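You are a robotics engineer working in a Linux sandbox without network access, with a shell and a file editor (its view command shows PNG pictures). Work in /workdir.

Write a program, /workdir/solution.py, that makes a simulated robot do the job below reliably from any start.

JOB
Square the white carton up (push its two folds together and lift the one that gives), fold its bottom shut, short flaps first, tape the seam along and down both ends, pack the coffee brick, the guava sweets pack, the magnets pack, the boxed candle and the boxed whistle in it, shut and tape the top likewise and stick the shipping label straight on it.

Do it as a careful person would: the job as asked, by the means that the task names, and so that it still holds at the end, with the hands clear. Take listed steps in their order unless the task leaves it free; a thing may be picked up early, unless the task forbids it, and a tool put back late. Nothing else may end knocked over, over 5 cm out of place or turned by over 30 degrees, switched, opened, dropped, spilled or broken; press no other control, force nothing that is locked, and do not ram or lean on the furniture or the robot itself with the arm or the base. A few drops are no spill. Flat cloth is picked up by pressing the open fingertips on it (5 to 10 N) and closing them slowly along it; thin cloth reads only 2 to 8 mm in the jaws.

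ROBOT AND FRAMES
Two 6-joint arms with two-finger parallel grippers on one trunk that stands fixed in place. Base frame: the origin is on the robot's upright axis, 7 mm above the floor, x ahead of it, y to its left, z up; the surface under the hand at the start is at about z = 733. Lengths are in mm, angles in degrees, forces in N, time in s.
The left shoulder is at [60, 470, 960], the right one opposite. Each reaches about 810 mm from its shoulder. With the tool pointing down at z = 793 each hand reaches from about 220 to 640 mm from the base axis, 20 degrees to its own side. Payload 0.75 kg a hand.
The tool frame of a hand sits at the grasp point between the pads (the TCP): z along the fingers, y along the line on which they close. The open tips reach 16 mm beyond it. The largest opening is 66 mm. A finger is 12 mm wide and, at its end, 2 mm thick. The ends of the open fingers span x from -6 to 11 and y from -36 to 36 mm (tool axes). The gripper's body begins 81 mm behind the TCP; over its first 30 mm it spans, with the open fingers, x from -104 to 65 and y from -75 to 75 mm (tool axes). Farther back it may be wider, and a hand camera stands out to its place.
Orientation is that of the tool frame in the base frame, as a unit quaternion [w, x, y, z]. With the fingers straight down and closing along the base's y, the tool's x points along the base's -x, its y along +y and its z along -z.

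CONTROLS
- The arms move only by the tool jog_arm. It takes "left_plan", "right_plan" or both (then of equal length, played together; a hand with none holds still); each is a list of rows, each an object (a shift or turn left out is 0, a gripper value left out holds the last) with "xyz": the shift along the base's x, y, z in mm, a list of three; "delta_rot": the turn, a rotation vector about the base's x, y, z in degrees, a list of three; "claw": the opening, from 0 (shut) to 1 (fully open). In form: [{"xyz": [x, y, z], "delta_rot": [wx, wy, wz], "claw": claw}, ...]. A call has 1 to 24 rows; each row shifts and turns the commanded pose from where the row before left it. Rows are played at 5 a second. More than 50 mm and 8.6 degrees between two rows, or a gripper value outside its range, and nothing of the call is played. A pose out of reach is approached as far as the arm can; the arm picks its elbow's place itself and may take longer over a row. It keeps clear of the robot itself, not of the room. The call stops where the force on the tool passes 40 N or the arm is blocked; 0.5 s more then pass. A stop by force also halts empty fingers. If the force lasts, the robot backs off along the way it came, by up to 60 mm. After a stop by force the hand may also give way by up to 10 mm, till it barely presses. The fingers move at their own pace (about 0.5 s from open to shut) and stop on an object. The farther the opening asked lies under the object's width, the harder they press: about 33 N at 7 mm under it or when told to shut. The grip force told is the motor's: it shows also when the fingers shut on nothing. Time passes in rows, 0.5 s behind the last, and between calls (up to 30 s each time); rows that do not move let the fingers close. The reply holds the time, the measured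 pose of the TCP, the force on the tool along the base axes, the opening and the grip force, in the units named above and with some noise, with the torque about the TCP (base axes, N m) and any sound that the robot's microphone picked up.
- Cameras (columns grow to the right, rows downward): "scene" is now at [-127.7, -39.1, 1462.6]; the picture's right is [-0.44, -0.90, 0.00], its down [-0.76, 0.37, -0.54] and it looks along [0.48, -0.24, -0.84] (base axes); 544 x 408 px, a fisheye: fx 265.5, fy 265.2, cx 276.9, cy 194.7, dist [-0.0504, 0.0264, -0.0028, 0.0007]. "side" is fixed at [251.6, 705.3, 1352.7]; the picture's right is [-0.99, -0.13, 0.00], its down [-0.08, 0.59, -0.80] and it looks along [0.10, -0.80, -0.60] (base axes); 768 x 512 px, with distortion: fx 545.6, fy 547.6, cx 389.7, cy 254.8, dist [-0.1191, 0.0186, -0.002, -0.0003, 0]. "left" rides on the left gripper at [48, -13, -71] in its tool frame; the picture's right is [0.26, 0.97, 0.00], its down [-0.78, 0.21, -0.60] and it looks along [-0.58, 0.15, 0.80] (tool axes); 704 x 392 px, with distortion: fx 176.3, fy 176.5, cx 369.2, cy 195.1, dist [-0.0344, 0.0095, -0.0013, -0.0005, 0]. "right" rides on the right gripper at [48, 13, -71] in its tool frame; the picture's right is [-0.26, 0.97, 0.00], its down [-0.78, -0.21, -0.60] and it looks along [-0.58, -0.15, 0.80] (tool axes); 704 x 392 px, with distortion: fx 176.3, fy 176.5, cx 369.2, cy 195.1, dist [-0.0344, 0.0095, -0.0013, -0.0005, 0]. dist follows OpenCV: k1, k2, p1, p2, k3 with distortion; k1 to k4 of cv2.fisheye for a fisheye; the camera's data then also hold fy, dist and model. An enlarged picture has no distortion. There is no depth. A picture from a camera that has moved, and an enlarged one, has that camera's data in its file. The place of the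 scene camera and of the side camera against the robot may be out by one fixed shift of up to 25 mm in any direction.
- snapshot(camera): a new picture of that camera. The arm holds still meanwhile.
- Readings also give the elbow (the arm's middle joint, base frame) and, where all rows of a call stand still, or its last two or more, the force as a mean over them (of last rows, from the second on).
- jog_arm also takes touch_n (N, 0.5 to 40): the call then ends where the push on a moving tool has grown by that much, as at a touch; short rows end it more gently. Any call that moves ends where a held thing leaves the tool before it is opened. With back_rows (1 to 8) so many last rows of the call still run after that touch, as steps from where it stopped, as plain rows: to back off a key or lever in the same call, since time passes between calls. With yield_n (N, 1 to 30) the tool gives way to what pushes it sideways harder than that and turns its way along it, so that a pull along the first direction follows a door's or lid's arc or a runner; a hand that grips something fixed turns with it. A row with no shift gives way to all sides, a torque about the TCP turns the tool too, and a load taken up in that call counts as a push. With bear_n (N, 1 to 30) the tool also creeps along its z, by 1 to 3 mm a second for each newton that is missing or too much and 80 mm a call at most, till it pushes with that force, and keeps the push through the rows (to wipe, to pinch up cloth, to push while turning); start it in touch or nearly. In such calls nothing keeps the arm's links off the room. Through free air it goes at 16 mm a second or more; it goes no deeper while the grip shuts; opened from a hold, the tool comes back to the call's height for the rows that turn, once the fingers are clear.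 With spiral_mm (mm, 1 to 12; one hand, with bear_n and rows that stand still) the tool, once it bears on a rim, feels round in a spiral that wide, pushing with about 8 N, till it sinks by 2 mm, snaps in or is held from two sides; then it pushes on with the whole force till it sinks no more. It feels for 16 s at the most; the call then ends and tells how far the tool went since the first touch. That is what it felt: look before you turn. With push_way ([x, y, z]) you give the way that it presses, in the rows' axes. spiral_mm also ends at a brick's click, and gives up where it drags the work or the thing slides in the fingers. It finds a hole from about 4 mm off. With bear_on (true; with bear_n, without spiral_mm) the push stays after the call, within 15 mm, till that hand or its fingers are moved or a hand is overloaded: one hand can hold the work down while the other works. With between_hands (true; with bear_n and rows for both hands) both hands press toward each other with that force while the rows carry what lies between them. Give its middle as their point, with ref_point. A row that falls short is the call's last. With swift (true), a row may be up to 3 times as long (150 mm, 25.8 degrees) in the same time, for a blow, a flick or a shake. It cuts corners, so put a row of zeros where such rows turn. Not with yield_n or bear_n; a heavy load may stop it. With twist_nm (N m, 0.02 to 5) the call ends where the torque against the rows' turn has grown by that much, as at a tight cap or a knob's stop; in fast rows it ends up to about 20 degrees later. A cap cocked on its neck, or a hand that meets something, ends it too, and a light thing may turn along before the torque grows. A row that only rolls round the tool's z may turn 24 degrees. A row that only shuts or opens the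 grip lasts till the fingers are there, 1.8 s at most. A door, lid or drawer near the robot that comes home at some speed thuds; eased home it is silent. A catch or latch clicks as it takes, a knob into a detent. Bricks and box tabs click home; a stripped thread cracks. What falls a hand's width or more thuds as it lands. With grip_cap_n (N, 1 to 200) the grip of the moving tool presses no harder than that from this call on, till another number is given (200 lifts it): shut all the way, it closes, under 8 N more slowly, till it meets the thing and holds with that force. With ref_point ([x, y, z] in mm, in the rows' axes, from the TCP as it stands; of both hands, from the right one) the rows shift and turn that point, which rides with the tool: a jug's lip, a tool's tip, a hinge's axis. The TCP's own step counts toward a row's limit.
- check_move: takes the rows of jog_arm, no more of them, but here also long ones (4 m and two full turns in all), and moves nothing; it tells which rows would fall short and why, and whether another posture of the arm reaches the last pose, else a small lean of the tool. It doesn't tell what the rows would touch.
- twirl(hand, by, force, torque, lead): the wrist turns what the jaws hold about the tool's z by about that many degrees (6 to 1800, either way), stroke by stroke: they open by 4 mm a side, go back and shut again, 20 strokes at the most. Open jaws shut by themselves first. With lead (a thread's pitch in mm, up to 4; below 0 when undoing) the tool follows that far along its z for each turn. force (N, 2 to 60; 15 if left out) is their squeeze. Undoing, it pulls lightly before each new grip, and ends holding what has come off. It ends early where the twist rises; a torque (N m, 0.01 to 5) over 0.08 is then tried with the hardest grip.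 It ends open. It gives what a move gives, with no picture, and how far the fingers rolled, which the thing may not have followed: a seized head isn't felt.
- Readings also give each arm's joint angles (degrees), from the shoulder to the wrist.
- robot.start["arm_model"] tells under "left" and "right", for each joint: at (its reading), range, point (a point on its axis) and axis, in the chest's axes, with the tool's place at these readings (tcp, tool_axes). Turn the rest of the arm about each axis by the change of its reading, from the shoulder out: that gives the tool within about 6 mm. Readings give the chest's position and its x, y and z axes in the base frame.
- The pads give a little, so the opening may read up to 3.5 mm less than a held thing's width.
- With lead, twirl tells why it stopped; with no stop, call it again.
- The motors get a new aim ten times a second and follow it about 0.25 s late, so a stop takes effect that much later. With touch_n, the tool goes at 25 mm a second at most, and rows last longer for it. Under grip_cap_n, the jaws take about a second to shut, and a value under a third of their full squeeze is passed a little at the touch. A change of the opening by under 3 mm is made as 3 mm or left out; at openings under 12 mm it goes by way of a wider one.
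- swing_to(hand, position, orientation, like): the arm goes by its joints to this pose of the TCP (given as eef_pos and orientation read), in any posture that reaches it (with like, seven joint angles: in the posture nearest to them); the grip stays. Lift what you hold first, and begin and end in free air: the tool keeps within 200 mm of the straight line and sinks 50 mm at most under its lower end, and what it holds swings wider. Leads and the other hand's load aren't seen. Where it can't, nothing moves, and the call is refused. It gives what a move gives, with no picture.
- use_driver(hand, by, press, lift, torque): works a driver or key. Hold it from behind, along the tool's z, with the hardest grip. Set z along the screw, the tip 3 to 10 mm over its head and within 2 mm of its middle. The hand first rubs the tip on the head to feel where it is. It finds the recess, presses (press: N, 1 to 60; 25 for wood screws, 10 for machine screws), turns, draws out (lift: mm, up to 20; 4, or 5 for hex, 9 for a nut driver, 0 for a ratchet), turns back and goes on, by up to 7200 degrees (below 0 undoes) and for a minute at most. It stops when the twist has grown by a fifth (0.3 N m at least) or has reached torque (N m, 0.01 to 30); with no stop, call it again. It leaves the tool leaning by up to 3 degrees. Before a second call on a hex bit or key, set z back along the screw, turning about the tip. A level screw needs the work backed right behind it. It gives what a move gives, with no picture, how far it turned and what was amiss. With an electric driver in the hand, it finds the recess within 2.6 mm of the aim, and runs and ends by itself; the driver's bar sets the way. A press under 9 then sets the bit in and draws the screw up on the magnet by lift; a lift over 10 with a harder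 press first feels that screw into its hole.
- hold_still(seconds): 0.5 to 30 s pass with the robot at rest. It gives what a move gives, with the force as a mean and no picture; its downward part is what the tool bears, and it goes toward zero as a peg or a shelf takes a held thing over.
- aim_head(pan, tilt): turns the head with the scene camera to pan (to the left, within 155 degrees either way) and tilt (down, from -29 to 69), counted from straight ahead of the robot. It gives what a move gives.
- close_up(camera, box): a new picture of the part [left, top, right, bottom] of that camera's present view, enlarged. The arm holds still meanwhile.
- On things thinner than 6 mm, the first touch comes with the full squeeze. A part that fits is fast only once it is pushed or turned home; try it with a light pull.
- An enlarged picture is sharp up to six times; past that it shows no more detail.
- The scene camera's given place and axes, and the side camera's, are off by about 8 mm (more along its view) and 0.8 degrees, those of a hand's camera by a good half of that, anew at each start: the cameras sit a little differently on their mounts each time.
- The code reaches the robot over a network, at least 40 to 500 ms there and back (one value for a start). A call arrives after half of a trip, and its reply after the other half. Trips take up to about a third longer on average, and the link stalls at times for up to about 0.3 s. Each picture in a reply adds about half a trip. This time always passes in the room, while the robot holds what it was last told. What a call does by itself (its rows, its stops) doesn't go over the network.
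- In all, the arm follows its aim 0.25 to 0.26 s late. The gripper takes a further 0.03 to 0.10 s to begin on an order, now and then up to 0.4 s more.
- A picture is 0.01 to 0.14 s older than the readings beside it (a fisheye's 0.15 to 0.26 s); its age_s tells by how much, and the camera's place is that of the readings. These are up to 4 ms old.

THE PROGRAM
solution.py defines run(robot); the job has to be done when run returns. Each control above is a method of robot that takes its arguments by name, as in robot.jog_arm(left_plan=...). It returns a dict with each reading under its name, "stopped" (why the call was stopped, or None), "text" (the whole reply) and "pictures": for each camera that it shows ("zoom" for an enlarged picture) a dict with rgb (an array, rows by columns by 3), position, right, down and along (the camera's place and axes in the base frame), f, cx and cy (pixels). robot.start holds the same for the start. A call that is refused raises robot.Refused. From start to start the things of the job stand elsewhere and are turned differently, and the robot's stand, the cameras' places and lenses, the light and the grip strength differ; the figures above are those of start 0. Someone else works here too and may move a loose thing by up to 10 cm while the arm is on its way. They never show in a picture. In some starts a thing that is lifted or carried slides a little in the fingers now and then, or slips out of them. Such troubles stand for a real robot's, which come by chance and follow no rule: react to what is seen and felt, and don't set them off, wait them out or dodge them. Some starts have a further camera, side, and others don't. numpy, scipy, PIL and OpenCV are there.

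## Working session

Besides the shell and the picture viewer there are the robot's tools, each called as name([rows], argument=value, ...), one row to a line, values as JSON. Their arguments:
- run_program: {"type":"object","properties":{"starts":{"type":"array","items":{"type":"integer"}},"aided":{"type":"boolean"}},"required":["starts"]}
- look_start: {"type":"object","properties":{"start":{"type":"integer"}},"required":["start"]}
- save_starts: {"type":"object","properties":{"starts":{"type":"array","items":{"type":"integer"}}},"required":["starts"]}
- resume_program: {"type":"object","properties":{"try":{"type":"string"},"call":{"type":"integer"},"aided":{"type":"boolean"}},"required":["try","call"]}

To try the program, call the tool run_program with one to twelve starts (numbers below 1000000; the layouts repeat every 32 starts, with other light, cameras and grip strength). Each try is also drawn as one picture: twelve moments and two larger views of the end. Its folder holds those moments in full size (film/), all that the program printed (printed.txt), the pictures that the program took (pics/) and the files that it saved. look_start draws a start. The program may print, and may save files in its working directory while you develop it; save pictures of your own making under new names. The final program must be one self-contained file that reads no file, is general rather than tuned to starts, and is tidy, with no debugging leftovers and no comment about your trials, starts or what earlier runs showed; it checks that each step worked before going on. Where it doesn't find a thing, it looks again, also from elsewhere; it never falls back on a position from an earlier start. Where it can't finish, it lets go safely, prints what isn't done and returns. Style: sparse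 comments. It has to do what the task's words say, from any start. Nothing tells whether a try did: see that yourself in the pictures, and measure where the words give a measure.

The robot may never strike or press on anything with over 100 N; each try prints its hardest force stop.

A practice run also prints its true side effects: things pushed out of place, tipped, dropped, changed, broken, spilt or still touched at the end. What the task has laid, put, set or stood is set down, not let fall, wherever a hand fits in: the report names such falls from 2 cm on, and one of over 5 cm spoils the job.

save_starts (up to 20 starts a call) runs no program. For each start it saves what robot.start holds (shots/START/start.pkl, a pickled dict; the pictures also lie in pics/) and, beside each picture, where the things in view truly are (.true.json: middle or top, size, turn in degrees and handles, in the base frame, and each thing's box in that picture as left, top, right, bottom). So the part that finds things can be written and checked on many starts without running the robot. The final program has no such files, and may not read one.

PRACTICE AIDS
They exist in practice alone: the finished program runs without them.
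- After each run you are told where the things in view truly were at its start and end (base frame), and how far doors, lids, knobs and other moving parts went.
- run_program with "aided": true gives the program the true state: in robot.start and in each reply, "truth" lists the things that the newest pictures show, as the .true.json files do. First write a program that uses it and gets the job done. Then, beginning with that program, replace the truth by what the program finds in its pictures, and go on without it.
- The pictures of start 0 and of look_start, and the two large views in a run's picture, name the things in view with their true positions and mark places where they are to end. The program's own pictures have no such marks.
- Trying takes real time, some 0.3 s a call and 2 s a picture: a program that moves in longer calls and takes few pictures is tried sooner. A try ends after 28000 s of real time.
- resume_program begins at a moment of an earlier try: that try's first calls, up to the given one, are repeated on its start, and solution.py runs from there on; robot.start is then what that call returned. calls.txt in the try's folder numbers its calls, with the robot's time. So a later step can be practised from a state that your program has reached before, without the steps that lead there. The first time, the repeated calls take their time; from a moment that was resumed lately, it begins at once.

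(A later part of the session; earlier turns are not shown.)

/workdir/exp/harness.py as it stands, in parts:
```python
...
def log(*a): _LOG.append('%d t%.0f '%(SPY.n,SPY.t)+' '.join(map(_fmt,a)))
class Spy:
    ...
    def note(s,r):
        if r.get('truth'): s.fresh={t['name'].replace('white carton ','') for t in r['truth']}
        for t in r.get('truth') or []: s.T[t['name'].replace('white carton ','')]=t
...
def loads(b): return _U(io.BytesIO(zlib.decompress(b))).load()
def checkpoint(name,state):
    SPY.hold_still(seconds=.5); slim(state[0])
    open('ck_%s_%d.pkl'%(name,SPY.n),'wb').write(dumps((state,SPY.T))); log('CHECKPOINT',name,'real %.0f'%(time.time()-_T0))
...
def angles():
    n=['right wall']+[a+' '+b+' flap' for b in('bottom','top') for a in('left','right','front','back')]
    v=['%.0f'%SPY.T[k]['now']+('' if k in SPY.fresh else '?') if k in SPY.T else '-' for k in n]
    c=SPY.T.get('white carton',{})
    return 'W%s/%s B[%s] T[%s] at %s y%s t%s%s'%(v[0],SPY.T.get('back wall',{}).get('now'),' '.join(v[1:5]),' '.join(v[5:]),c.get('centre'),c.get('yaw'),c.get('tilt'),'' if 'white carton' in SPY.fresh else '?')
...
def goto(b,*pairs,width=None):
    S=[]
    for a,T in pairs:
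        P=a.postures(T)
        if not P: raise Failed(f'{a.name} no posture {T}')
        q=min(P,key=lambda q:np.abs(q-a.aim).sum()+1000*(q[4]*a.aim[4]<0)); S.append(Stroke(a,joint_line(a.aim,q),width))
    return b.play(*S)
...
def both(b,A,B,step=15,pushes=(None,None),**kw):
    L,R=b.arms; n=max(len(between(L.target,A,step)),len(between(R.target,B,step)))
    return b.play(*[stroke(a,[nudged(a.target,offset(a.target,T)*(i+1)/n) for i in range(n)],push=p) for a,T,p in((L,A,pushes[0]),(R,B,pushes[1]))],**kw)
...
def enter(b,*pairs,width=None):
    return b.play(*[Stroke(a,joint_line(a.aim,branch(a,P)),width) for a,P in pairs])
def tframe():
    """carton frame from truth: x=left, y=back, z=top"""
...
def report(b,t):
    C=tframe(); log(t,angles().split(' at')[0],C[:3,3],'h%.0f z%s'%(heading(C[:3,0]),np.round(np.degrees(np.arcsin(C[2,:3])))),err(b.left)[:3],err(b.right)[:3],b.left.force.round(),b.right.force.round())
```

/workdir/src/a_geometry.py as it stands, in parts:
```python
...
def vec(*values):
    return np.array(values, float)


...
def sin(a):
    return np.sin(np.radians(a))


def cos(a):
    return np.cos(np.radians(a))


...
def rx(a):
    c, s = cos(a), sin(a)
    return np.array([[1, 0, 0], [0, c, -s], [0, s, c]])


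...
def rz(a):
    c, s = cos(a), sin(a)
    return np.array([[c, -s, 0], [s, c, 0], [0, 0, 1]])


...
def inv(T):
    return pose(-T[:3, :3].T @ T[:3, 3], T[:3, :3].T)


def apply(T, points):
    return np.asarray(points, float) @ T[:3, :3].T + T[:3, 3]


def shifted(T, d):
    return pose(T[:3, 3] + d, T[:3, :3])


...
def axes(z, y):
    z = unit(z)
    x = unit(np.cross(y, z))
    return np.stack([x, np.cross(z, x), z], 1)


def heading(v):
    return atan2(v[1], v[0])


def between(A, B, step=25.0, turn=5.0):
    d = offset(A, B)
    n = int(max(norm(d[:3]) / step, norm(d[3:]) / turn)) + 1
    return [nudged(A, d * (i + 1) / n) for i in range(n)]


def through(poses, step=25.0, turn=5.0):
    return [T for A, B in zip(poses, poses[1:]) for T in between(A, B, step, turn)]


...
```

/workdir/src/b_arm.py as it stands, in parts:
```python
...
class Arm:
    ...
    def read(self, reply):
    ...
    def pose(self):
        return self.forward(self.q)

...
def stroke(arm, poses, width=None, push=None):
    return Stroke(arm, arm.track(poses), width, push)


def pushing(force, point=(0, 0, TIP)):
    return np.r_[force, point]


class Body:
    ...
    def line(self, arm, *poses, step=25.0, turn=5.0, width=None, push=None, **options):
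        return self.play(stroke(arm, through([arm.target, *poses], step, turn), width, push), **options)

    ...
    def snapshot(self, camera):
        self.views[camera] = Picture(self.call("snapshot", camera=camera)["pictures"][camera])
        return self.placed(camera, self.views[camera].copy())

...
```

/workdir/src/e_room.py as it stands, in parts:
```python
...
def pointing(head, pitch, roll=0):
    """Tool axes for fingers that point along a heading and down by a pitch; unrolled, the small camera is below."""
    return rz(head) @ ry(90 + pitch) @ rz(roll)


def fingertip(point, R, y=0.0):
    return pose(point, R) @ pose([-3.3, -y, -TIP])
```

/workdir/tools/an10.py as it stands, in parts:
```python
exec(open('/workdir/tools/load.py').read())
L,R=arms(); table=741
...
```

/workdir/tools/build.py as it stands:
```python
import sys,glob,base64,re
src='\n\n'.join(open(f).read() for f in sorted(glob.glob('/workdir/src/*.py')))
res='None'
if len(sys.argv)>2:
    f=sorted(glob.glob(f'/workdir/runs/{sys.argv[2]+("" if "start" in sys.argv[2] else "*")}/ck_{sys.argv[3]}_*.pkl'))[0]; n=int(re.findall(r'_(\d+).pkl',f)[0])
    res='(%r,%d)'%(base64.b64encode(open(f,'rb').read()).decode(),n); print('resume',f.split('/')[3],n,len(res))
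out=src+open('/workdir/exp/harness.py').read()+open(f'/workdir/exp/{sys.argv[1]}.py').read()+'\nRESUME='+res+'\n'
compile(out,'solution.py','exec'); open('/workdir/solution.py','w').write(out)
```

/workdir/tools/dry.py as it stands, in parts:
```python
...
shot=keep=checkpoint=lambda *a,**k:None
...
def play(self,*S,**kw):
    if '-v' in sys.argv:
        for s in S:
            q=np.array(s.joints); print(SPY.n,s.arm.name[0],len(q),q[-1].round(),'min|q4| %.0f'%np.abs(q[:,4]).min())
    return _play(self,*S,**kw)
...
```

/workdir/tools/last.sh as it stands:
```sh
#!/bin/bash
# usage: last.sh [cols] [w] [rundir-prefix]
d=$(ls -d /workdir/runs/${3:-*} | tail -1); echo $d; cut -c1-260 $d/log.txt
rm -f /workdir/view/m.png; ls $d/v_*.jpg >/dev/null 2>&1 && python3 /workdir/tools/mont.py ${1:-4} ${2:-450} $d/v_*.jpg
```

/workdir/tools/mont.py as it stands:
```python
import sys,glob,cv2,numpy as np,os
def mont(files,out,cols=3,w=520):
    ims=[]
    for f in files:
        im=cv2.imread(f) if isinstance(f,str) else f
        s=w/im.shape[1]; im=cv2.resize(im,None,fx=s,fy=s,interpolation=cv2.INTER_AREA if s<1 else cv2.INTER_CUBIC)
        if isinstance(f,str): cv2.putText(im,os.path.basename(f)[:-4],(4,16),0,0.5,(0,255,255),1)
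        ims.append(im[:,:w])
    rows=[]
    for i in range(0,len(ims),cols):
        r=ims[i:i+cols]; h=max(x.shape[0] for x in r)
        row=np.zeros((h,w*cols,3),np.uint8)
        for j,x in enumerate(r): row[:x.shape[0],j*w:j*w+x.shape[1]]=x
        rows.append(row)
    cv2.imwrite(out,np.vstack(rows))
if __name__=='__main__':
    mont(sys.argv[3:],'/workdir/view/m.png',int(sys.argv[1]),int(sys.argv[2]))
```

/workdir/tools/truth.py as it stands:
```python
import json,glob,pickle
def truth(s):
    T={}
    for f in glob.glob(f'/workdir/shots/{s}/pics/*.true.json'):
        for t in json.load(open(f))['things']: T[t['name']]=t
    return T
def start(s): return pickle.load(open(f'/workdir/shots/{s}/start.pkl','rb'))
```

```bash
cd /workdir && cat > exp/e14.py <<'EOF'
def main(robot,st):
    b,table=st
    L,R=b.arms
    b.snapshot('scene'); rep=lambda t:report(b,t)
    C0=tframe(); rep('start')
    C1=pose([370,-50,table+137],rz(150)@rx(180))
    def hl(C,off=0): return C@fingertip([124+off,25,0],axes([-cos(25),0,sin(25)],Y))
    def hr(C,off=0):
        h=heading(C[:3,0]); return fingertip(apply(C,[-124-off,25,0]),pointing(h-np.clip((h-60)*.5,0,42),25))
    up=shifted(C0,90*Z); Cs=through([C0,up,shifted(C1,40*Z)],15,4)+between(shifted(C1,40*Z),C1,5)
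    lift=lambda T:shifted(T,80*Z)
    enter(b,(L,[lift(hl(C0,50))]+[hl(C) for C in Cs]),width=66); enter(b,(R,[lift(hr(C0,50))]+[hr(C) for C in Cs]),width=0)
    both(b,hl(C0,20),hr(C0,20)); rep('near'); both(b,hl(C0),hr(C0),5,learn=False); rep('touch')
    def go(Cs,f=7): 
        b.play(stroke(L,[hl(C) for C in Cs],push=[pushing(-f*C[:3,0]) for C in Cs]),stroke(R,[hr(C) for C in Cs],push=[pushing(f*C[:3,0]) for C in Cs]))
    go([C0]*2); rep('squeeze')
    for k in range(0,len(Cs),12): go(Cs[k:k+12]); rep(k); shot(b,'c','side',C1[:3,3],600)
    both(b,hl(C1),hr(C1),5,learn=False);both(b,hl(C1,30),hr(C1,30),8); rep('free'); shot(b,'c','scene',C1[:3,3],600)
    checkpoint('up',(b,table))
EOF
python3 tools/build.py e14 025 one && python3 tools/dry.py -v
```

```text
resume 025_start1 79 27539
0 l 20 [ 14.  35. 107. -71. -76. -54.] min|q4| 74
1 r 19 [  24.    6.  131.  107.   41. -134.] min|q4| 41
2 l 6 [ 18.  47. 104. -65. -77. -63.] min|q4| 76
2 r 6 [  28.   22.  129.  125.   45. -154.] min|q4| 41
3 l 4 [ 21.  48. 103. -63. -76. -64.] min|q4| 76
3 r 4 [  30.   24.  126.  127.   43. -154.] min|q4| 43
4 l 2 [ 21.  48. 103. -63. -76. -64.] min|q4| 76
4 r 2 [  30.   24.  126.  127.   43. -154.] min|q4| 43
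5 l 12 [ 27.  32. 121. -45. -72. -53.] min|q4| 71
5 r 12 [  26.   11.  117.   93.   42. -120.] min|q4| 35
6 l 12 [ 59.  24. 137.  16. -66. -38.] min|q4| 66
6 r 12 [  20.   26.   92.   75.   62. -110.] min|q4| 44
7 l 12 [ 82.  16. 122.  80. -47. -47.] min|q4| 46
7 r 12 [  22.   45.   69.   68.   77. -111.] min|q4| 64
8 l 8 [ 82.  22. 122.  74. -48. -39.] min|q4| 47
8 r 8 [  22.   48.   70.   69.   75. -115.] min|q4| 75
9 l 1 [ 82.  22. 122.  74. -48. -39.] min|q4| 48
9 r 1 [  22.   48.   70.   69.   75. -115.] min|q4| 75
10 l 4 [ 86.  20. 126.  77. -51. -37.] min|q4| 49
10 r 4 [  19.   52.   62.   67.   79. -112.] min|q4| 76
dry ok 11 calls
```

resume_program(try="025_start1", call=79, aided=true)

```text
start 1: the program ran to its end; ended at 185 s after 18 calls; force stops 0; side effects: none; picture: runs/026_start1/film.png
truly, at the start (base frame, mm): white carton middle [433.0, -7.0, 745.0], turned -100.0 degrees; coffee brick middle [365.0, 309.0, 761.0], turned -56.0 degrees; white carton inside top [389.0, 1.0, 831.0], turned -100.0 degrees; guava sweets pack middle [524.0, 325.0, 758.0], turned 149.0 degrees; magnets pack middle [521.0, 165.0, 755.0], turned 177.0 degrees; boxed candle middle [633.0, 269.0, 762.0], turned 73.0 degrees; boxed whistle middle [641.0, 83.0, 760.0], turned -138.0 degrees; shipping label middle [708.0, -240.0, 818.0], turned -105.0 degrees; white carton back bottom flap middle [311.0, -158.0, 754.0], turned to 0.0 degrees (shut 90.0, open 0.0); white carton left bottom flap middle [350.0, 43.0, 752.0], turned to 0.0 degrees (shut 90.0, open 0.0); white carton right bottom flap middle [309.0, -193.0, 748.0], turned to -0.0 degrees (shut 90.0, open 0.0); white carton left wall middle [438.0, 28.0, 752.0], turned to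 2.0 degrees (shut 90.0, open 0.0); white carton front bottom flap middle [340.0, 9.0, 745.0], turned to 0.0 degrees (shut 90.0, open 0.0); white carton back wall middle [404.0, -174.0, 754.0], turned to 178.0 degrees (shut 90.0, open 0.0); white carton right wall middle [398.0, -209.0, 748.0], turned to 2.0 degrees (shut 90.0, open 0.0); white carton left top flap middle [527.0, 13.0, 752.0], turned to 0.0 degrees (shut 90.0, open 0.0)
truly, at the end (base frame, mm): white carton middle [348.0, -94.0, 879.0], turned -17.0 degrees; coffee brick middle [363.0, 320.0, 761.0], turned -57.0 degrees; white carton inside top [374.0, -11.0, 924.0], turned -17.0 degrees; guava sweets pack middle [524.0, 325.0, 758.0], turned 149.0 degrees; magnets pack middle [519.0, 182.0, 755.0], turned 173.0 degrees; boxed candle middle [633.0, 269.0, 762.0], turned 73.0 degrees; boxed whistle middle [654.0, 81.0, 760.0], turned -130.0 degrees; shipping label middle [708.0, -240.0, 818.0], turned -105.0 degrees; white carton left wall middle [273.0, 19.0, 879.0], turned to 78.5 degrees (shut 90.0, open 0.0); white carton right wall middle [506.0, -53.0, 879.0], turned to 78.5 degrees (shut 90.0, open 0.0); white carton right bottom flap middle [505.0, -54.0, 969.0], turned to 0.0 degrees (shut 90.0, open 0.0); white carton left bottom flap middle [300.0, 5.0, 957.0], turned to 45.1 degrees (shut 90.0, open 0.0); white carton left top flap middle [273.0, 19.0, 789.0], turned to 0.1 degrees (shut 90.0, open 0.0); white carton right top flap middle [505.0, -54.0, 789.0], turned to -0.0 degrees (shut 90.0, open 0.0); white carton back wall middle [430.0, 59.0, 879.0], turned to 101.5 degrees (shut 90.0, open 0.0); white carton front bottom flap middle [346.0, -100.0, 973.0], turned to -8.9 degrees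 (shut 90.0, open 0.0)
truly, parts that move: white carton back bottom flap turns from 90 (shut) to 0 (open) degrees: 0 at the start, -2.3 to 0 on the way, -1.1 at the end; white carton left bottom flap turns from 90 (shut) to 0 (open) degrees: 0 at the start, 0 to 84.4 on the way, 45.1 at the end; white carton right bottom flap turns from 90 (shut) to 0 (open) degrees: -0 at the start, -0 to -0 on the way, 0 at the end; white carton left wall turns from 90 (shut) to 0 (open) degrees: 2 at the start, 2 to 93 on the way, 78.5 at the end; white carton front bottom flap turns from 90 (shut) to 0 (open) degrees: 0 at the start, -15.4 to 0.1 on the way, -8.9 at the end; white carton back wall turns from 90 (shut) to 0 (open) degrees: 178 at the start, 87 to 178 on the way, 101.5 at the end; white carton right wall turns from 90 (shut) to 0 (open) degrees: 2 at the start, 2 to 93 on the way, 78.5 at the end; white carton left top flap turns from 90 (shut) to 0 (open) degrees: 0 at the start, 0 to 0.1 on the way, 0.1 at the end
```

```bash
cd /workdir && tools/last.sh 3 500
```

```text
/workdir/runs/026_start1
80 t154 start W86/94.2 B[47 0 0? -1] T[0? -0 0? 0] [451.7  -5.9 831.9] h73 z[ 0. 89. -1.] [-3.  -0.7 -3.2] [-1.5 -0.  -1. ] [ 1.  1. -5.] [ 6.  2. -2.]
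83 t165 near W86/94.2 B[47 0 0? -1] T[0 -0 0? 0] [451.7  -5.9 831.9] h72 z[ 0. 89. -1.] [ 3.2  0.  -0.6] [0.2 0.7 1.7] [-0.  1.  2.] [-4. -2.  4.]
84 t167 touch W86/94.2 B[47 0 0? -1] T[0 -0 0? 0] [454.9  -4.4 835.6] h73 z[-2. 88. -1.] [ 5.2  4.5 -2.8] [ 2.  -3.  -1.5] [1. 5. 1.] [-6. -6.  2.]
85 t168 squeeze W86/94.4 B[47 0 0? -1] T[0 -0 0? 0] [456.5  -4.9 840.6] h73 z[-4. 86. -1.] [ 5.2  3.7 -2.6] [ 2.  -1.7 -1.3] [ 3. 12.  1.] [ -8. -14.   4.]
86 t172 0 W77/103.2 B[47 0 0? -1] T[0 -0 0? 0?] [444.7 -10.2 944.7] h90 z[-20.  64. -15.] [-2.4  0.3 -4.2] [ 0.5 -0.1  0.7] [ 6.  6. -6.] [-5. -8.  2.]
88 t175 12 W76/104.4 B[47 0 -13 -1?] T[0 -0 0? 0?] [423.7 -14.3 943.3] h132 z[-24.  29. -51.] [ 0.7  0.6 -0.2] [-1.2  0.7  0.1] [ 2.  3. -6.] [-3. -7.  2.]
90 t178 24 W74/104.4 B[47 0 -14 -1] T[0 -0 0? 0?] [385.8 -23.2 879.4] h166 z[ -0.   0. -90.] [ 0.6  1.2 -0.7] [-2.4  1.5  2.4] [-6.  3. -4.] [-2. -6.  0.]
92 t181 36 W73/107.2 B[46 0 -15 -1?] T[0 -0 0? 0?] [384.  -23.2 879.3] h167 z[  0.   0. -90.] [-0.5  0.9 -1.1] [-4.   2.6  3.6] [-4.  3.  3.] [ 5. -4.  3.]
95 t183 free W78/101.5 B[45 0 -9 -1?] T[0 -0 0? 0?] [389.2 -17.4 879.3] h163 z[  0.   0. -90.] [-0.4  1.6 -2.4] [ 1.5 -0.7  4.6] [ 1. -5. -4.] [-10.  -3.   2.]
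97 t185 CHECKPOINT up real 38
97 t185 END real 38
```

View /workdir/view/m.png

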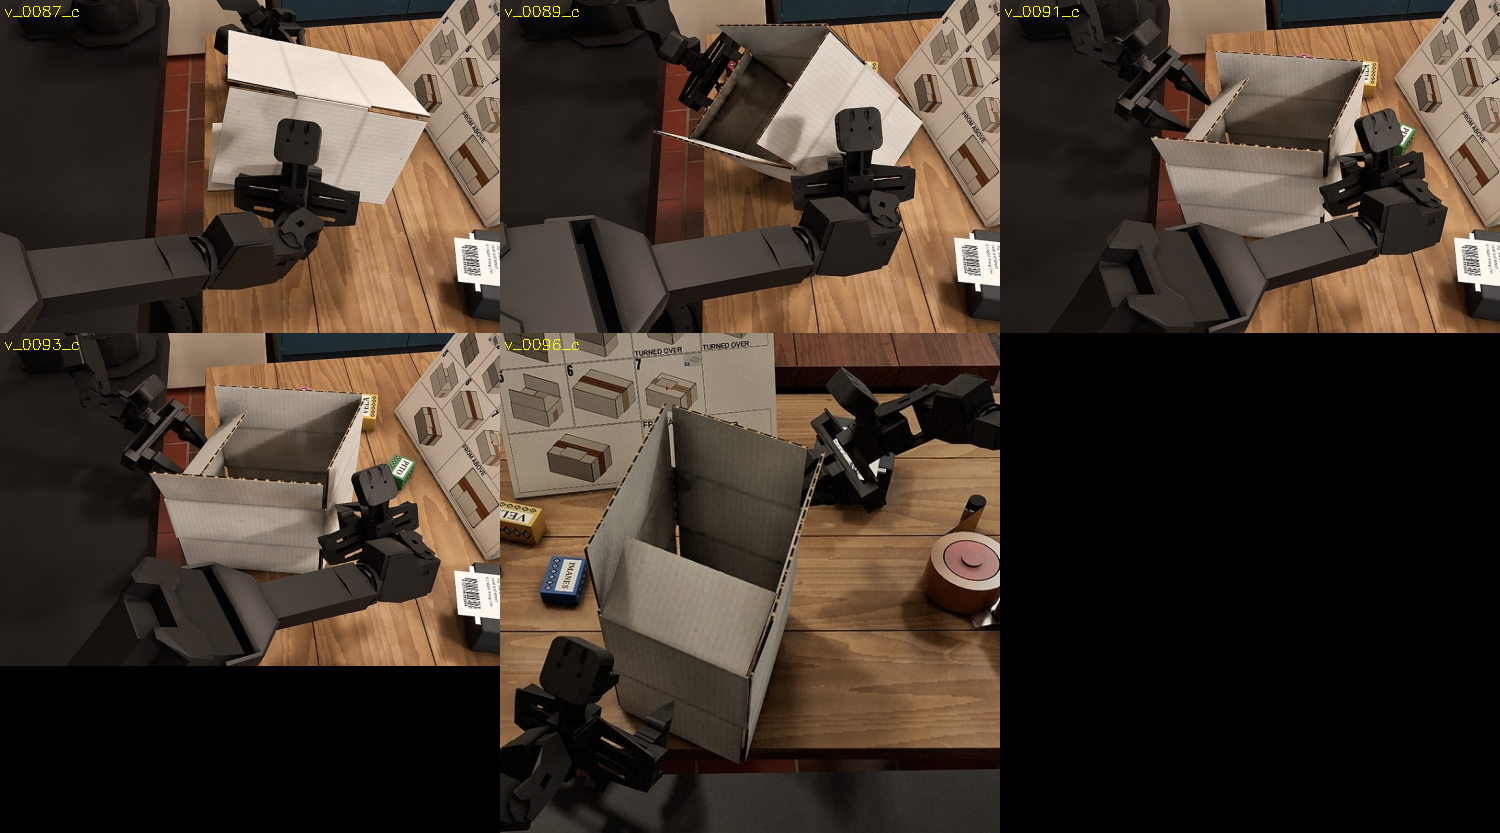

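```bash
cd /workdir && cat >> tools/load.py <<'EOF'
def replay(run,ck):
    global SPY
    class S: T={}; fresh=set(); n=0; t=0
    SPY=S(); st,SPY.T=loads(open(glob.glob(f'/workdir/runs/{ck}')[0],'rb').read()); b=st[0]
    for n,k,r,kw in pickle.load(open(glob.glob(f'/workdir/runs/{run}*/trace.pkl')[0],'rb')):
        Spy.note(SPY,r); SPY.n=n; SPY.t=r.get('time_s',0)
        if 'left_eef_pos' in r:
            for a in b.arms: a.read(r)
            yield n,k,b,kw
EOF
cat > tools/t.py <<'EOF'
exec(open('/workdir/tools/load.py').read())
for n,k,b,kw in replay('026','025*/ck_one*'):
    C=tframe(); print(n,SPY.t,angles()[:10],*[apply(inv(C)@a.pose,[3.3,y,16]).round() for a,y in((b.left,34),(b.left,-34),(b.right,0))],apply(inv(C)@b.right.pose,[53,13,-73]).round())
EOF
python3 tools/t.py; python3 tools/mont.py 2 768 runs/026*/v_008*
```

```text
81 158.7 W86/94.2 B [176. 140.  -2.] [175.  72.  -1.] [-195.  123.    5.] [-263.  186.  -39.]
82 163.4 W86/94.2 B [176. 140.  -2.] [175.  72.  -2.] [-174.  104.   -0.] [-274.   96.  -22.]
83 165.4 W86/94.2 B [145.  58.   3.] [145. -10.   3.] [-143.   27.    0.] [-243.   19.  -24.]
84 167.2 W86/94.2 B [126.  56.   2.] [128. -12.   2.] [-129.   16.   -0.] [-228.    6.  -25.]
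85 168.3 W86/94.4 B [123.  56.   1.] [128. -12.   1.] [-128.    6.   -3.] [-227.   -8.  -29.]
86 171.5 W77/103.2  [115.  56.   3.] [130. -10.   3.] [-122.  -26.   -5.] [-206.  -75.  -36.]
88 174.8 W76/104.4  [115.  56.   4.] [131. -10.   4.] [-116.  -41.    3.] [-173. -125.   -9.]
90 178.1 W74/104.4  [112.  62. -39.] [130.  -3. -40.] [-115.  -39.  -43.] [-159. -131.  -35.]
92 180.8 W73/107.2  [110.  64.   1.] [129.  -1.   0.] [-114.  -40.   -4.] [-157. -133.    4.]
94 181.9 W77/103.0  [118.  50.   3.] [133. -16.   2.] [-117.  -39.   -3.] [-165. -130.    5.]
95 183.4 W78/101.5  [147.  56.   2.] [162. -10.   2.] [-149.  -46.   -5.] [-197. -137.    2.]
97 184.6 W78/101.5  [147.  56.   2.] [162. -10.   2.] [-149.  -46.   -5.] [-197. -137.    2.]
```

View /workdir/view/m.png

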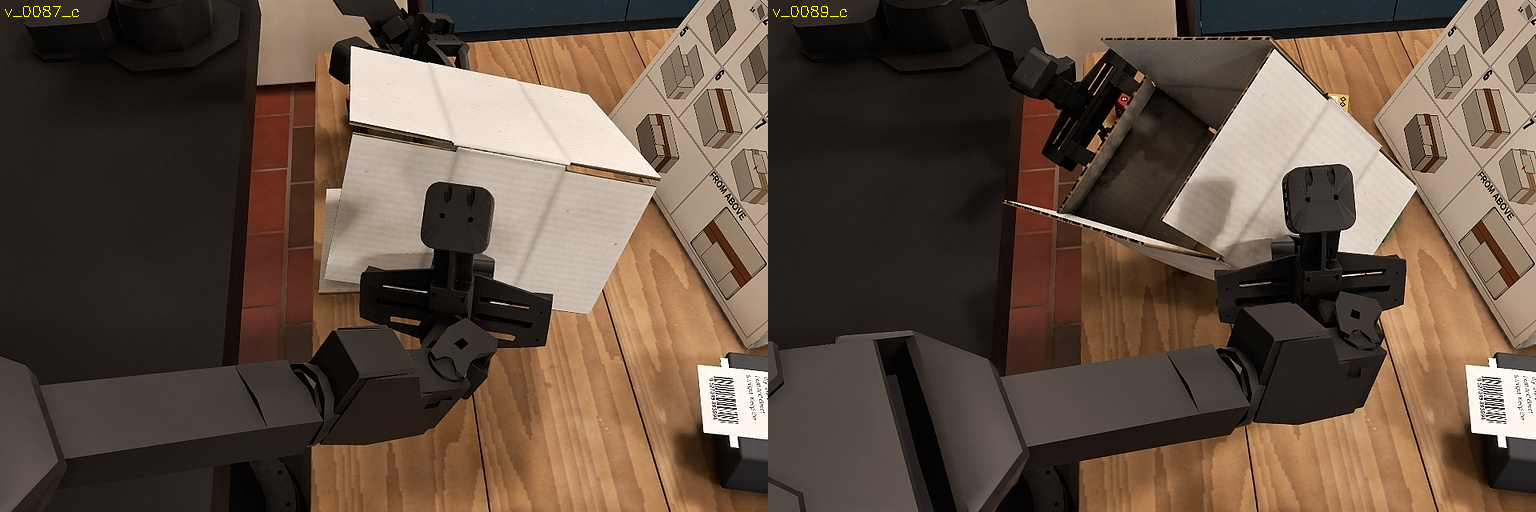

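```bash
cd /workdir && cat > exp/e15.py <<'EOF'
def main(robot,st):
    b,table=st
    L,R=b.arms
    b.snapshot('scene')
    p=vec(400,-130,table+12); s=-1
    for w,ty,tx in((0,0,0),(0,25,0),(0,-20,0),(0,0,25),(0,25,6),(66,0,0),(66,25,0),(66,25,6),(66,0,25)):
        Rm=pointing(50,90-ty)@rx(tx); y=0 if w==0 or tx==0 else 34
        T=lambda d,z:fingertip(p+vec(0,d,z),Rm,y)
        goto(b,(R,T(0,25)),width=w); b.line(R,T(0,0),step=6,learn=False); pu=pushing(-7*Z)
        b.play(stroke(R,[T(0,0)],push=pu)); c0=tframe()[:3,3]; p0=R.pose[:3,3]; f=R.force
        b.line(R,T(25*s,0),step=4,push=pu); log(w,ty,tx,'carton',tframe()[:3,3]-c0,'hand',R.pose[:3,3]-p0,f,R.force)
        b.line(R,T(25*s,25)); s=-s
EOF
python3 tools/build.py e15 011_start1 cal && python3 tools/dry.py
```

```text
resume 011_start1 34 27275
dry ok 45 calls
```

resume_program(try="011_start1", call=34, aided=true)

```text
start 1: the program ran to its end; ended at 151 s after 46 calls; force stops 0; side effects: none; picture: runs/027_start1/film.png
truly, at the start (base frame, mm): white carton middle [433.0, -7.0, 745.0], turned -100.0 degrees; coffee brick middle [365.0, 309.0, 761.0], turned -56.0 degrees; white carton inside top [389.0, 1.0, 831.0], turned -100.0 degrees; guava sweets pack middle [524.0, 325.0, 758.0], turned 149.0 degrees; magnets pack middle [521.0, 165.0, 755.0], turned 177.0 degrees; boxed candle middle [633.0, 269.0, 762.0], turned 73.0 degrees; boxed whistle middle [641.0, 83.0, 760.0], turned -138.0 degrees; shipping label middle [708.0, -240.0, 818.0], turned -105.0 degrees; white carton back bottom flap middle [311.0, -158.0, 754.0], turned to 0.0 degrees (shut 90.0, open 0.0); white carton left bottom flap middle [350.0, 43.0, 752.0], turned to 0.0 degrees (shut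 90.0, open 0.0); white carton right bottom flap middle [309.0, -193.0, 748.0], turned to -0.0 degrees (shut 90.0, open 0.0); white carton left wall middle [438.0, 28.0, 752.0], turned to 2.0 degrees (shut 90.0, open 0.0); white carton front bottom flap middle [340.0, 9.0, 745.0], turned to 0.0 degrees (shut 90.0, open 0.0); white carton back wall middle [404.0, -174.0, 754.0], turned to 178.0 degrees (shut 90.0, open 0.0); white carton right wall middle [398.0, -209.0, 748.0], turned to 2.0 degrees (shut 90.0, open 0.0); white carton left top flap middle [527.0, 13.0, 752.0], turned to 0.0 degrees (shut 90.0, open 0.0)
truly, at the end (base frame, mm): white carton middle [427.0, -4.0, 745.0], turned -93.0 degrees; coffee brick middle [365.0, 309.0, 761.0], turned -56.0 degrees; white carton inside top [383.0, -2.0, 831.0], turned -93.0 degrees; guava sweets pack middle [524.0, 325.0, 758.0], turned 149.0 degrees; magnets pack middle [521.0, 165.0, 755.0], turned 177.0 degrees; boxed candle middle [633.0, 269.0, 762.0], turned 73.0 degrees; boxed whistle middle [641.0, 83.0, 760.0], turned -138.0 degrees; shipping label middle [708.0, -240.0, 818.0], turned -105.0 degrees; white carton back wall middle [420.0, -174.0, 754.0], turned to 178.0 degrees (shut 90.0, open 0.0); white carton right wall middle [418.0, -209.0, 748.0], turned to 2.0 degrees (shut 90.0, open 0.0); white carton back top flap middle [513.0, -178.0, 754.0], turned to 0.0 degrees (shut 90.0, open 0.0); white carton back bottom flap middle [326.0, -170.0, 754.0], turned to 0.0 degrees (shut 90.0, open 0.0); white carton right top flap middle [508.0, -213.0, 748.0], turned to 0.0 degrees (shut 90.0, open 0.0); white carton right bottom flap middle [328.0, -205.0, 748.0], turned to 0.0 degrees (shut 90.0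, open 0.0); white carton front top flap middle [521.0, -9.0, 745.0], turned to 0.0 degrees (shut 90.0, open 0.0); white carton front bottom flap middle [334.0, 0.0, 745.0], turned to 0.0 degrees (shut 90.0, open 0.0)
truly, parts that move: white carton back bottom flap turns from 90 (shut) to 0 (open) degrees: 0 at the start, 0 to 0 on the way, 0 at the end; white carton left bottom flap turns from 90 (shut) to 0 (open) degrees: 0 at the start, 0 to 0 on the way, 0 at the end; white carton right bottom flap turns from 90 (shut) to 0 (open) degrees: -0 at the start, -0 to -0 on the way, 0 at the end; white carton left wall turns from 90 (shut) to 0 (open) degrees: 2 at the start, 2 to 2 on the way, 2 at the end; white carton front bottom flap turns from 90 (shut) to 0 (open) degrees: 0 at the start, 0 to 0 on the way, 0 at the end; white carton back wall turns from 90 (shut) to 0 (open) degrees: 178 at the start, 178 to 178 on the way, 178 at the end; white carton right wall turns from 90 (shut) to 0 (open) degrees: 2 at the start, 2 to 2 on the way, 2 at the end; white carton left top flap turns from 90 (shut) to 0 (open) degrees: 0 at the start, 0 to 0 on the way, 0 at the end
```

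```bash
cd /workdir && tools/last.sh 3 500
```

```text
/workdir/runs/027_start1
39 t77 0 0 0 carton [ -2.7 -16.4   1.5] hand [ -0.9 -20.6  -0.2] [-1.6 -2.3 14.1] [4.1 7.8 5.2]
44 t86 0 25 0 carton [ 6.1 18.5  0. ] hand [ 4.5 20.1  0.4] [-3.3 -3.2 16.3] [-4.5 -9.3 15.7]
49 t97 0 -20 0 carton [ -1.5 -13.2  -0. ] hand [ -1.7 -15.4   0.3] [-6.9 -7.9 16.5] [ 6.3 11.7  8. ]
54 t106 0 0 25 carton [ 5.2 19.7  0. ] hand [ 4.7 20.3  0.5] [-4.3 -5.2 12.5] [ -3.9 -11.4  11.8]
59 t115 0 25 6 carton [ -3.2 -17.6   0. ] hand [ -2.1 -21.2  -0.2] [-1.4  0.5 12.4] [3.3 6.5 3.1]
64 t124 66 0 0 carton [ 5.1 20.4  0. ] hand [ 5.1 21.3  0.3] [ 0.  -2.  15.2] [ -5.6 -11.7  15.5]
69 t133 66 25 0 carton [ -5.9 -12.7  -0. ] hand [ -2.2 -22.6  -0.4] [-2.4 -2.2 19.5] [4.2 7.1 4.1]
74 t141 66 25 6 carton [ 3.5 16.3 -0.3] hand [ 1.8 17.6  0.4] [ 0.  -0.1 15.5] [-5.5 -9.7 16.4]
79 t150 66 0 25 carton [ -1.  -16.5   0. ] hand [ -0.9 -19.7   0.1] [-3.8 -3.9 16.3] [3.  8.8 5.2]
80 t151 END real 80
```

```bash
cd /workdir && cat > exp/e15.py <<'EOF'
def main(robot,st):
    b,table=st
    L,R=b.arms
    b.snapshot('scene'); s=-1
    for x,y,w in((0,35,0),(0,91,0),(0,35,66),(-95,35,0),(-95,91,0),(-125,-90,0),(-70,-90,0),(0,-90,0)):
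        c=SPY.T['white carton']; F=pose([*c['centre'][:2],table],rz(c['yaw']+90))
        Rm=pointing(-100 if w else -60,60); p=apply(F,[x,y,10])
        T=lambda d,z:fingertip(p+vec(0,d,z),Rm)
        goto(b,(L,T(0,25)),width=w); b.line(L,T(0,0),step=6,learn=False); pu=pushing(-7*Z)
        b.play(stroke(L,[T(0,0)],push=pu)); c0=tframe()[:3,3]; p0=L.pose[:3,3]; f=L.force
        b.line(L,T(25*s,0),step=4,push=pu); log(x,y,w,'carton',tframe()[:3,3]-c0,'hand',L.pose[:3,3]-p0,f,L.force)
        b.line(L,T(25*s,25)); s=-s
EOF
python3 tools/build.py e15 011_start1 cal && python3 tools/dry.py
```

```text
resume 011_start1 34 27275
dry ok 41 calls
```

resume_program(try="011_start1", call=34, aided=true)

```text
start 1: the program ran to its end; ended at 140 s after 42 calls; force stops 0; side effects: none; picture: runs/028_start1/film.png
truly, at the start (base frame, mm): white carton middle [433.0, -7.0, 745.0], turned -100.0 degrees; coffee brick middle [365.0, 309.0, 761.0], turned -56.0 degrees; white carton inside top [389.0, 1.0, 831.0], turned -100.0 degrees; guava sweets pack middle [524.0, 325.0, 758.0], turned 149.0 degrees; magnets pack middle [521.0, 165.0, 755.0], turned 177.0 degrees; boxed candle middle [633.0, 269.0, 762.0], turned 73.0 degrees; boxed whistle middle [641.0, 83.0, 760.0], turned -138.0 degrees; shipping label middle [708.0, -240.0, 818.0], turned -105.0 degrees; white carton back bottom flap middle [311.0, -158.0, 754.0], turned to 0.0 degrees (shut 90.0, open 0.0); white carton left bottom flap middle [350.0, 43.0, 752.0], turned to 0.0 degrees (shut 90.0, open 0.0); white carton right bottom flap middle [309.0, -193.0, 748.0], turned to -0.0 degrees (shut 90.0, open 0.0); white carton left wall middle [438.0, 28.0, 752.0], turned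 to 2.0 degrees (shut 90.0, open 0.0); white carton front bottom flap middle [340.0, 9.0, 745.0], turned to 0.0 degrees (shut 90.0, open 0.0); white carton back wall middle [404.0, -174.0, 754.0], turned to 178.0 degrees (shut 90.0, open 0.0); white carton right wall middle [398.0, -209.0, 748.0], turned to 2.0 degrees (shut 90.0, open 0.0); white carton left top flap middle [527.0, 13.0, 752.0], turned to 0.0 degrees (shut 90.0, open 0.0)
truly, at the end (base frame, mm): white carton middle [433.0, 3.0, 745.0], turned -99.0 degrees; coffee brick middle [365.0, 309.0, 761.0], turned -56.0 degrees; white carton inside top [389.0, 10.0, 831.0], turned -99.0 degrees; guava sweets pack middle [524.0, 325.0, 758.0], turned 149.0 degrees; magnets pack middle [521.0, 165.0, 755.0], turned 177.0 degrees; boxed candle middle [633.0, 269.0, 762.0], turned 73.0 degrees; boxed whistle middle [641.0, 83.0, 760.0], turned -138.0 degrees; shipping label middle [708.0, -240.0, 818.0], turned -105.0 degrees; white carton back wall middle [406.0, -165.0, 754.0], turned to 178.0 degrees (shut 90.0, open 0.0); white carton left wall middle [438.0, 38.0, 752.0], turned to 2.0 degrees (shut 90.0, open 0.0); white carton right wall middle [401.0, -200.0, 748.0], turned to 2.0 degrees (shut 90.0, open 0.0); white carton back top flap middle [499.0, -180.0, 754.0], turned to 0.0 degrees (shut 90.0, open 0.0); white carton front top flap middle [525.0, -12.0, 745.0], turned to 0.0 degrees (shut 90.0, open 0.0); white carton back bottom flap middle [314.0, -150.0, 754.0], turned to 0.4 degrees (shut 90.0, open 0.0); white carton front bottom flap middle [340.0, 18.0, 745.0], turned to 0.0 degrees (shut 90.0, open 0.0); white carton left top flap middle [527.0, 24.0, 752.0], turned to 0.0 degrees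 (shut 90.0, open 0.0)
truly, parts that move: white carton back bottom flap turns from 90 (shut) to 0 (open) degrees: 0 at the start, 0 to 0.5 on the way, 0.4 at the end; white carton left bottom flap turns from 90 (shut) to 0 (open) degrees: 0 at the start, 0 to 0.4 on the way, 0.3 at the end; white carton right bottom flap turns from 90 (shut) to 0 (open) degrees: -0 at the start, -0.1 to -0 on the way, -0.1 at the end; white carton left wall turns from 90 (shut) to 0 (open) degrees: 2 at the start, 2 to 2 on the way, 2 at the end; white carton front bottom flap turns from 90 (shut) to 0 (open) degrees: 0 at the start, 0 to 0 on the way, 0 at the end; white carton back wall turns from 90 (shut) to 0 (open) degrees: 178 at the start, 178 to 178 on the way, 178 at the end; white carton right wall turns from 90 (shut) to 0 (open) degrees: 2 at the start, 2 to 2 on the way, 2 at the end; white carton left top flap turns from 90 (shut) to 0 (open) degrees: 0 at the start, 0 to 0 on the way, 0 at the end
```

```bash
cd /workdir && tools/last.sh 3 500
```

```text
/workdir/runs/028_start1
40 t79 0 35 0 carton [  4.6 -15.9  -0. ] hand [  3.8 -17.2   0. ] [1.5 0.1 7.5] [-6.  10.4 13.3]
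45 t86 0 91 0 carton [-1.1 18.6  0. ] hand [-7.6 21.7  0.1] [0.6 0.  6.9] [ 4.7 -6.   1.8]
50 t95 0 35 66 carton [  3.9 -17.8  -0. ] hand [  3.4 -18.6  -0.2] [-0.3  0.1  9.9] [-5.2  9.8 12.2]
55 t106 -95 35 0 carton [-4.6 21.7 -0. ] hand [-1.  25.6  0.3] [ 0.5 -0.4 11.2] [ 3.  -6.4  2.6]
60 t114 -95 91 0 carton [  6.  -21.7   0. ] hand [  1.1 -23.6  -0.2] [-1.2  1.4  9.1] [-3.6  8.2 13.5]
65 t123 -125 -90 0 carton [-4.8 17.3  0. ] hand [-4.1 24.   0.5] [ 0.   2.  11.7] [ 1.9 -9.8  5.2]
70 t131 -70 -90 0 carton [  3.8 -15.2   0. ] hand [  3.2 -19.6  -0.2] [-4.1  7.1 14. ] [-3.6 12.1 14.6]
75 t139 0 -90 0 carton [-6.5 20.9  0. ] hand [-6.7 22.1  0. ] [-5.1  6.7 10.9] [  5.7 -12.2   6.4]
76 t140 END real 69
```

```bash
cd /workdir && cat > exp/e16.py <<'EOF'
def main(robot,st):
    b,table=st
    L,R=b.arms
    b.snapshot('scene')
    def rep(t):
        C=tframe(); log(t,angles()[:4],C[:3,3].round(),np.round(np.degrees(np.arcsin(C[2,:3]))),*[apply(inv(C)@a.pose,[3.3,0,16]).round() for a in b.arms],L.force.round(),R.force.round())
    for mode in(0,1):
        C0=tframe()
        def hl(C,off=0): return C@fingertip([124+off,25,0],axes([-cos(25),0,sin(25)],Y))
        def hr(C,off=0):
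            if mode: return C@fingertip([-124-off,25,0],axes([cos(25),0,sin(25)],-Y))
            h=heading(C[:3,0]); return fingertip(apply(C,[-124-off,25,0]),pointing(h-np.clip((h-60)*.5,0,42),25))
        lift=lambda T:shifted(T,80*Z)
        if not mode: enter(b,(L,[lift(hl(C0,50)),hl(C0)]),width=66)
        enter(b,(R,[lift(hr(C0,50)),hr(C0)]),width=66*mode)
        both(b,hl(C0,20),hr(C0,20)); rep('near')
        for o in(6,3,0): both(b,hl(C0,o),hr(C0,o),5,learn=False); rep('touch %d'%o)
        SPY.hold_still(seconds=2); rep('wait')
        def go(Cs,f=7): 
            b.play(stroke(L,[hl(C) for C in Cs],push=[pushing(-f*C[:3,0]) for C in Cs]),stroke(R,[hr(C) for C in Cs],push=[pushing(f*C[:3,0]) for C in Cs]))
        go([C0]*2); rep('squeeze'); SPY.hold_still(seconds=2); rep('wait'); shot(b,'r','right'); shot(b,'l','left')
        go(between(C0,shifted(C0,40*Z),10)); rep('up'); SPY.hold_still(seconds=3); rep('wait')
        go(between(shifted(C0,40*Z),C0,10)); rep('down')
        both(b,hl(C0,10),hr(C0,10),2,learn=False);both(b,hl(C0,40),hr(C0,40),8); rep('free')
EOF
python3 tools/build.py e16 025 one && python3 tools/dry.py
```

```text
resume 025_start1 79 27539
dry ok 22 calls
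```

resume_program(try="025_start1", call=79, aided=true)

```text
start 1: the program ran to its end; ended at 216 s after 33 calls; force stops 0; side effects: none; picture: runs/029_start1/film.png
truly, at the start (base frame, mm): white carton middle [433.0, -7.0, 745.0], turned -100.0 degrees; coffee brick middle [365.0, 309.0, 761.0], turned -56.0 degrees; white carton inside top [389.0, 1.0, 831.0], turned -100.0 degrees; guava sweets pack middle [524.0, 325.0, 758.0], turned 149.0 degrees; magnets pack middle [521.0, 165.0, 755.0], turned 177.0 degrees; boxed candle middle [633.0, 269.0, 762.0], turned 73.0 degrees; boxed whistle middle [641.0, 83.0, 760.0], turned -138.0 degrees; shipping label middle [708.0, -240.0, 818.0], turned -105.0 degrees; white carton back bottom flap middle [311.0, -158.0, 754.0], turned to 0.0 degrees (shut 90.0, open 0.0); white carton left bottom flap middle [350.0, 43.0, 752.0], turned to 0.0 degrees (shut 90.0, open 0.0); white carton right bottom flap middle [309.0, -193.0, 748.0], turned to -0.0 degrees (shut 90.0, open 0.0); white carton left wall middle [438.0, 28.0, 752.0], turned to 2.0 degrees (shut 90.0, open 0.0); white carton front bottom flap middle [340.0, 9.0, 745.0], turned to 0.0 degrees (shut 90.0, open 0.0); white carton back wall middle [404.0, -174.0, 754.0], turned to 178.0 degrees (shut 90.0, open 0.0); white carton right wall middle [398.0, -209.0, 748.0], turned to 2.0 degrees (shut 90.0, open 0.0); white carton left top flap middle [527.0, 13.0, 752.0], turned to 0.0 degrees (shut 90.0, open 0.0)
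truly, at the end (base frame, mm): white carton middle [456.0, 2.0, 745.0], turned -106.0 degrees; coffee brick middle [363.0, 320.0, 761.0], turned -57.0 degrees; guava sweets pack middle [524.0, 325.0, 758.0], turned 149.0 degrees; magnets pack middle [519.0, 182.0, 755.0], turned 173.0 degrees; boxed candle middle [633.0, 269.0, 762.0], turned 73.0 degrees; boxed whistle middle [655.0, 81.0, 760.0], turned -129.0 degrees; shipping label middle [708.0, -240.0, 818.0], turned -105.0 degrees; white carton left wall middle [489.0, 112.0, 832.0], turned to 85.2 degrees (shut 90.0, open 0.0); white carton right wall middle [422.0, -122.0, 832.0], turned to 85.2 degrees (shut 90.0, open 0.0); white carton right bottom flap middle [335.0, -98.0, 833.0], turned to 0.0 degrees (shut 90.0, open 0.0); white carton left bottom flap middle [406.0, 104.0, 831.0], turned to 45.4 degrees (shut 90.0, open 0.0); white carton left top flap middle [575.0, 88.0, 831.0], turned to 0.0 degrees (shut 90.0, open 0.0); white carton right top flap middle [509.0, -147.0, 830.0], turned to -0.0 degrees (shut 90.0, open 0.0); white carton back wall middle [455.0, -12.0, 918.0], turned to 94.8 degrees (shut 90.0, open 0.0); white carton back bottom flap middle [364.0, 14.0, 921.0], turned to -1.2 degrees (shut 90.0, open 0.0); white carton back top flap middle [545.0, -38.0, 917.0], turned to 0.0 degrees (shut 90.0, open 0.0)
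truly, parts that move: white carton back bottom flap turns from 90 (shut) to 0 (open) degrees: 0 at the start, -1.2 to 0 on the way, -1.2 at the end; white carton left bottom flap turns from 90 (shut) to 0 (open) degrees: 0 at the start, 0 to 47.7 on the way, 45.4 at the end; white carton right bottom flap turns from 90 (shut) to 0 (open) degrees: -0 at the start, -0 to -0 on the way, 0 at the end; white carton left wall turns from 90 (shut) to 0 (open) degrees: 2 at the start, 2 to 90.2 on the way, 85.2 at the end; white carton front bottom flap turns from 90 (shut) to 0 (open) degrees: 0 at the start, -12.5 to 0 on the way, -12.5 at the end; white carton back wall turns from 90 (shut) to 0 (open) degrees: 178 at the start, 89.8 to 178 on the way, 94.8 at the end; white carton right wall turns from 90 (shut) to 0 (open) degrees: 2 at the start, 2 to 90.2 on the way, 85.2 at the end; white carton left top flap turns from 90 (shut) to 0 (open) degrees: 0 at the start, 0 to 0 on the way, 0 at the end
```

```bash
cd /workdir && tools/last.sh 2 600
```

```text
/workdir/runs/029_start1
83 t165 near W86/ [452.  -6. 832.] [ 0. 89. -1.] [145.  24.   2.] [-144.   26.    0.] [-4.  2.  3.] [-4. -2.  4.]
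84 t167 touch 6 W86/ [452.  -6. 832.] [ 0. 89. -1.] [130.  24.   2.] [-130.   25.    1.] [2. 1. 0.] [-4. -3.  2.]
85 t168 touch 3 W86/ [452.  -5. 832.] [ 0. 90. -0.] [128.  24.   2.] [-130.   24.    3.] [1. 3. 0.] [-4. -6.  3.]
86 t169 touch 0 W86/ [455.  -5. 835.] [-1. 88. -1.] [127.  24.   2.] [-129.   17.   -1.] [3. 3. 1.] [-5. -6.  2.]
87 t171 wait W86/ [455.  -5. 835.] [-1. 88. -1.] [127.  24.   2.] [-129.   17.   -1.] [3. 3. 1.] [-5. -6.  2.]
88 t172 squeeze W86/ [456.  -5. 841.] [-4. 86. -1.] [125.  23.   3.] [-128.    7.   -4.] [ 5. 11.  2.] [ -6. -12.   2.]
89 t175 wait W86/ [456.  -5. 841.] [-4. 86. -1.] [125.  23.   2.] [-128.    7.   -4.] [ 5. 11.  2.] [ -6. -12.   2.]
92 t177 up W75/ [451.  -4. 897.] [-14.  76.  -1.] [121.  24.   2.] [-120.  -32.   -1.] [ 7.  8. -6.] [-3. -8. -6.]
93 t180 wait W75/ [450.  -4. 897.] [-14.  75.  -1.] [121.  24.   3.] [-120.  -33.   -0.] [ 7.  8. -6.] [-3. -8. -6.]
94 t182 down W76/ [453.  -6. 867.] [-14.  75.  -5.] [121.  24.   0.] [-117.  -41.   -4.] [-3. 10.  6.] [-3. -9.  3.]
96 t186 free W83/ [453.  -5. 832.] [ 0. 88. -2.] [162.  24.   3.] [-166.   24.   -6.] [-4.  1.  2.] [ 4.  3. -5.]
99 t196 near W83/ [453.  -5. 832.] [ 0. 88. -2.] [145.  22.  -2.] [-144.   22.    0.] [ 5. -1. -5.] [-3. -1.  4.]
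100 t197 touch 6 W84/ [454.  -3. 832.] [ 0. 89. -1.] [129.  23.  -1.] [-134.   21.   -0.] [-2.  2. -3.] [-2. -4.  2.]
101 t198 touch 3 W85/ [457.  -3. 833.] [-0. 89. -1.] [128.  24.  -1.] [-132.   21.   -1.] [-2.  4. -2.] [-3. -4.  2.]
102 t199 touch 0 W90/ [457.  -4. 833.] [ 0. 89. -1.] [127.  24.  -1.] [-128.   22.    0.] [-2.  5. -2.] [-3. -6.  3.]
103 t202 wait W90/ [457.  -4. 833.] [ 0. 89. -1.] [127.  24.  -1.] [-128.   22.    0.] [-2.  5. -2.] [-3. -6.  3.]
104 t203 squeeze W90/ [458.  -5. 833.] [ 0. 89. -1.] [127.  24.  -1.] [-128.   22.   -1.] [ 2. 12. -2.] [ -6. -13.   2.]
105 t205 wait W90/ [458.  -5. 833.] [ 0. 89. -1.] [127.  24.  -1.] [-128.   22.   -1.] [ 2. 12. -2.] [ -6. -13.   2.]
108 t207 up W90/ [457.  -5. 872.] [-0. 88. -1.] [127.  24.  -1.] [-128.   22.    0.] [ 8. 11. -7.] [  0. -10.  -7.]
109 t211 wait W90/ [457.  -5. 872.] [-0. 88. -1.] [127.  24.  -1.] [-128.   22.    0.] [ 8. 11. -7.] [  0. -10.  -7.]
110 t212 down W90/ [457.  -5. 836.] [-0. 89. -1.] [127.  24.  -1.] [-127.   22.   -0.] [-2. 12.  2.] [ -6. -12.   5.]
112 t216 free W85/ [455.  -5. 832.] [ 0. 89. -1.] [161.  24.  -4.] [-166.   25.   -1.] [ 1. -1. -2.] [ 2.  2. -7.]
112 t216 END real 69
```

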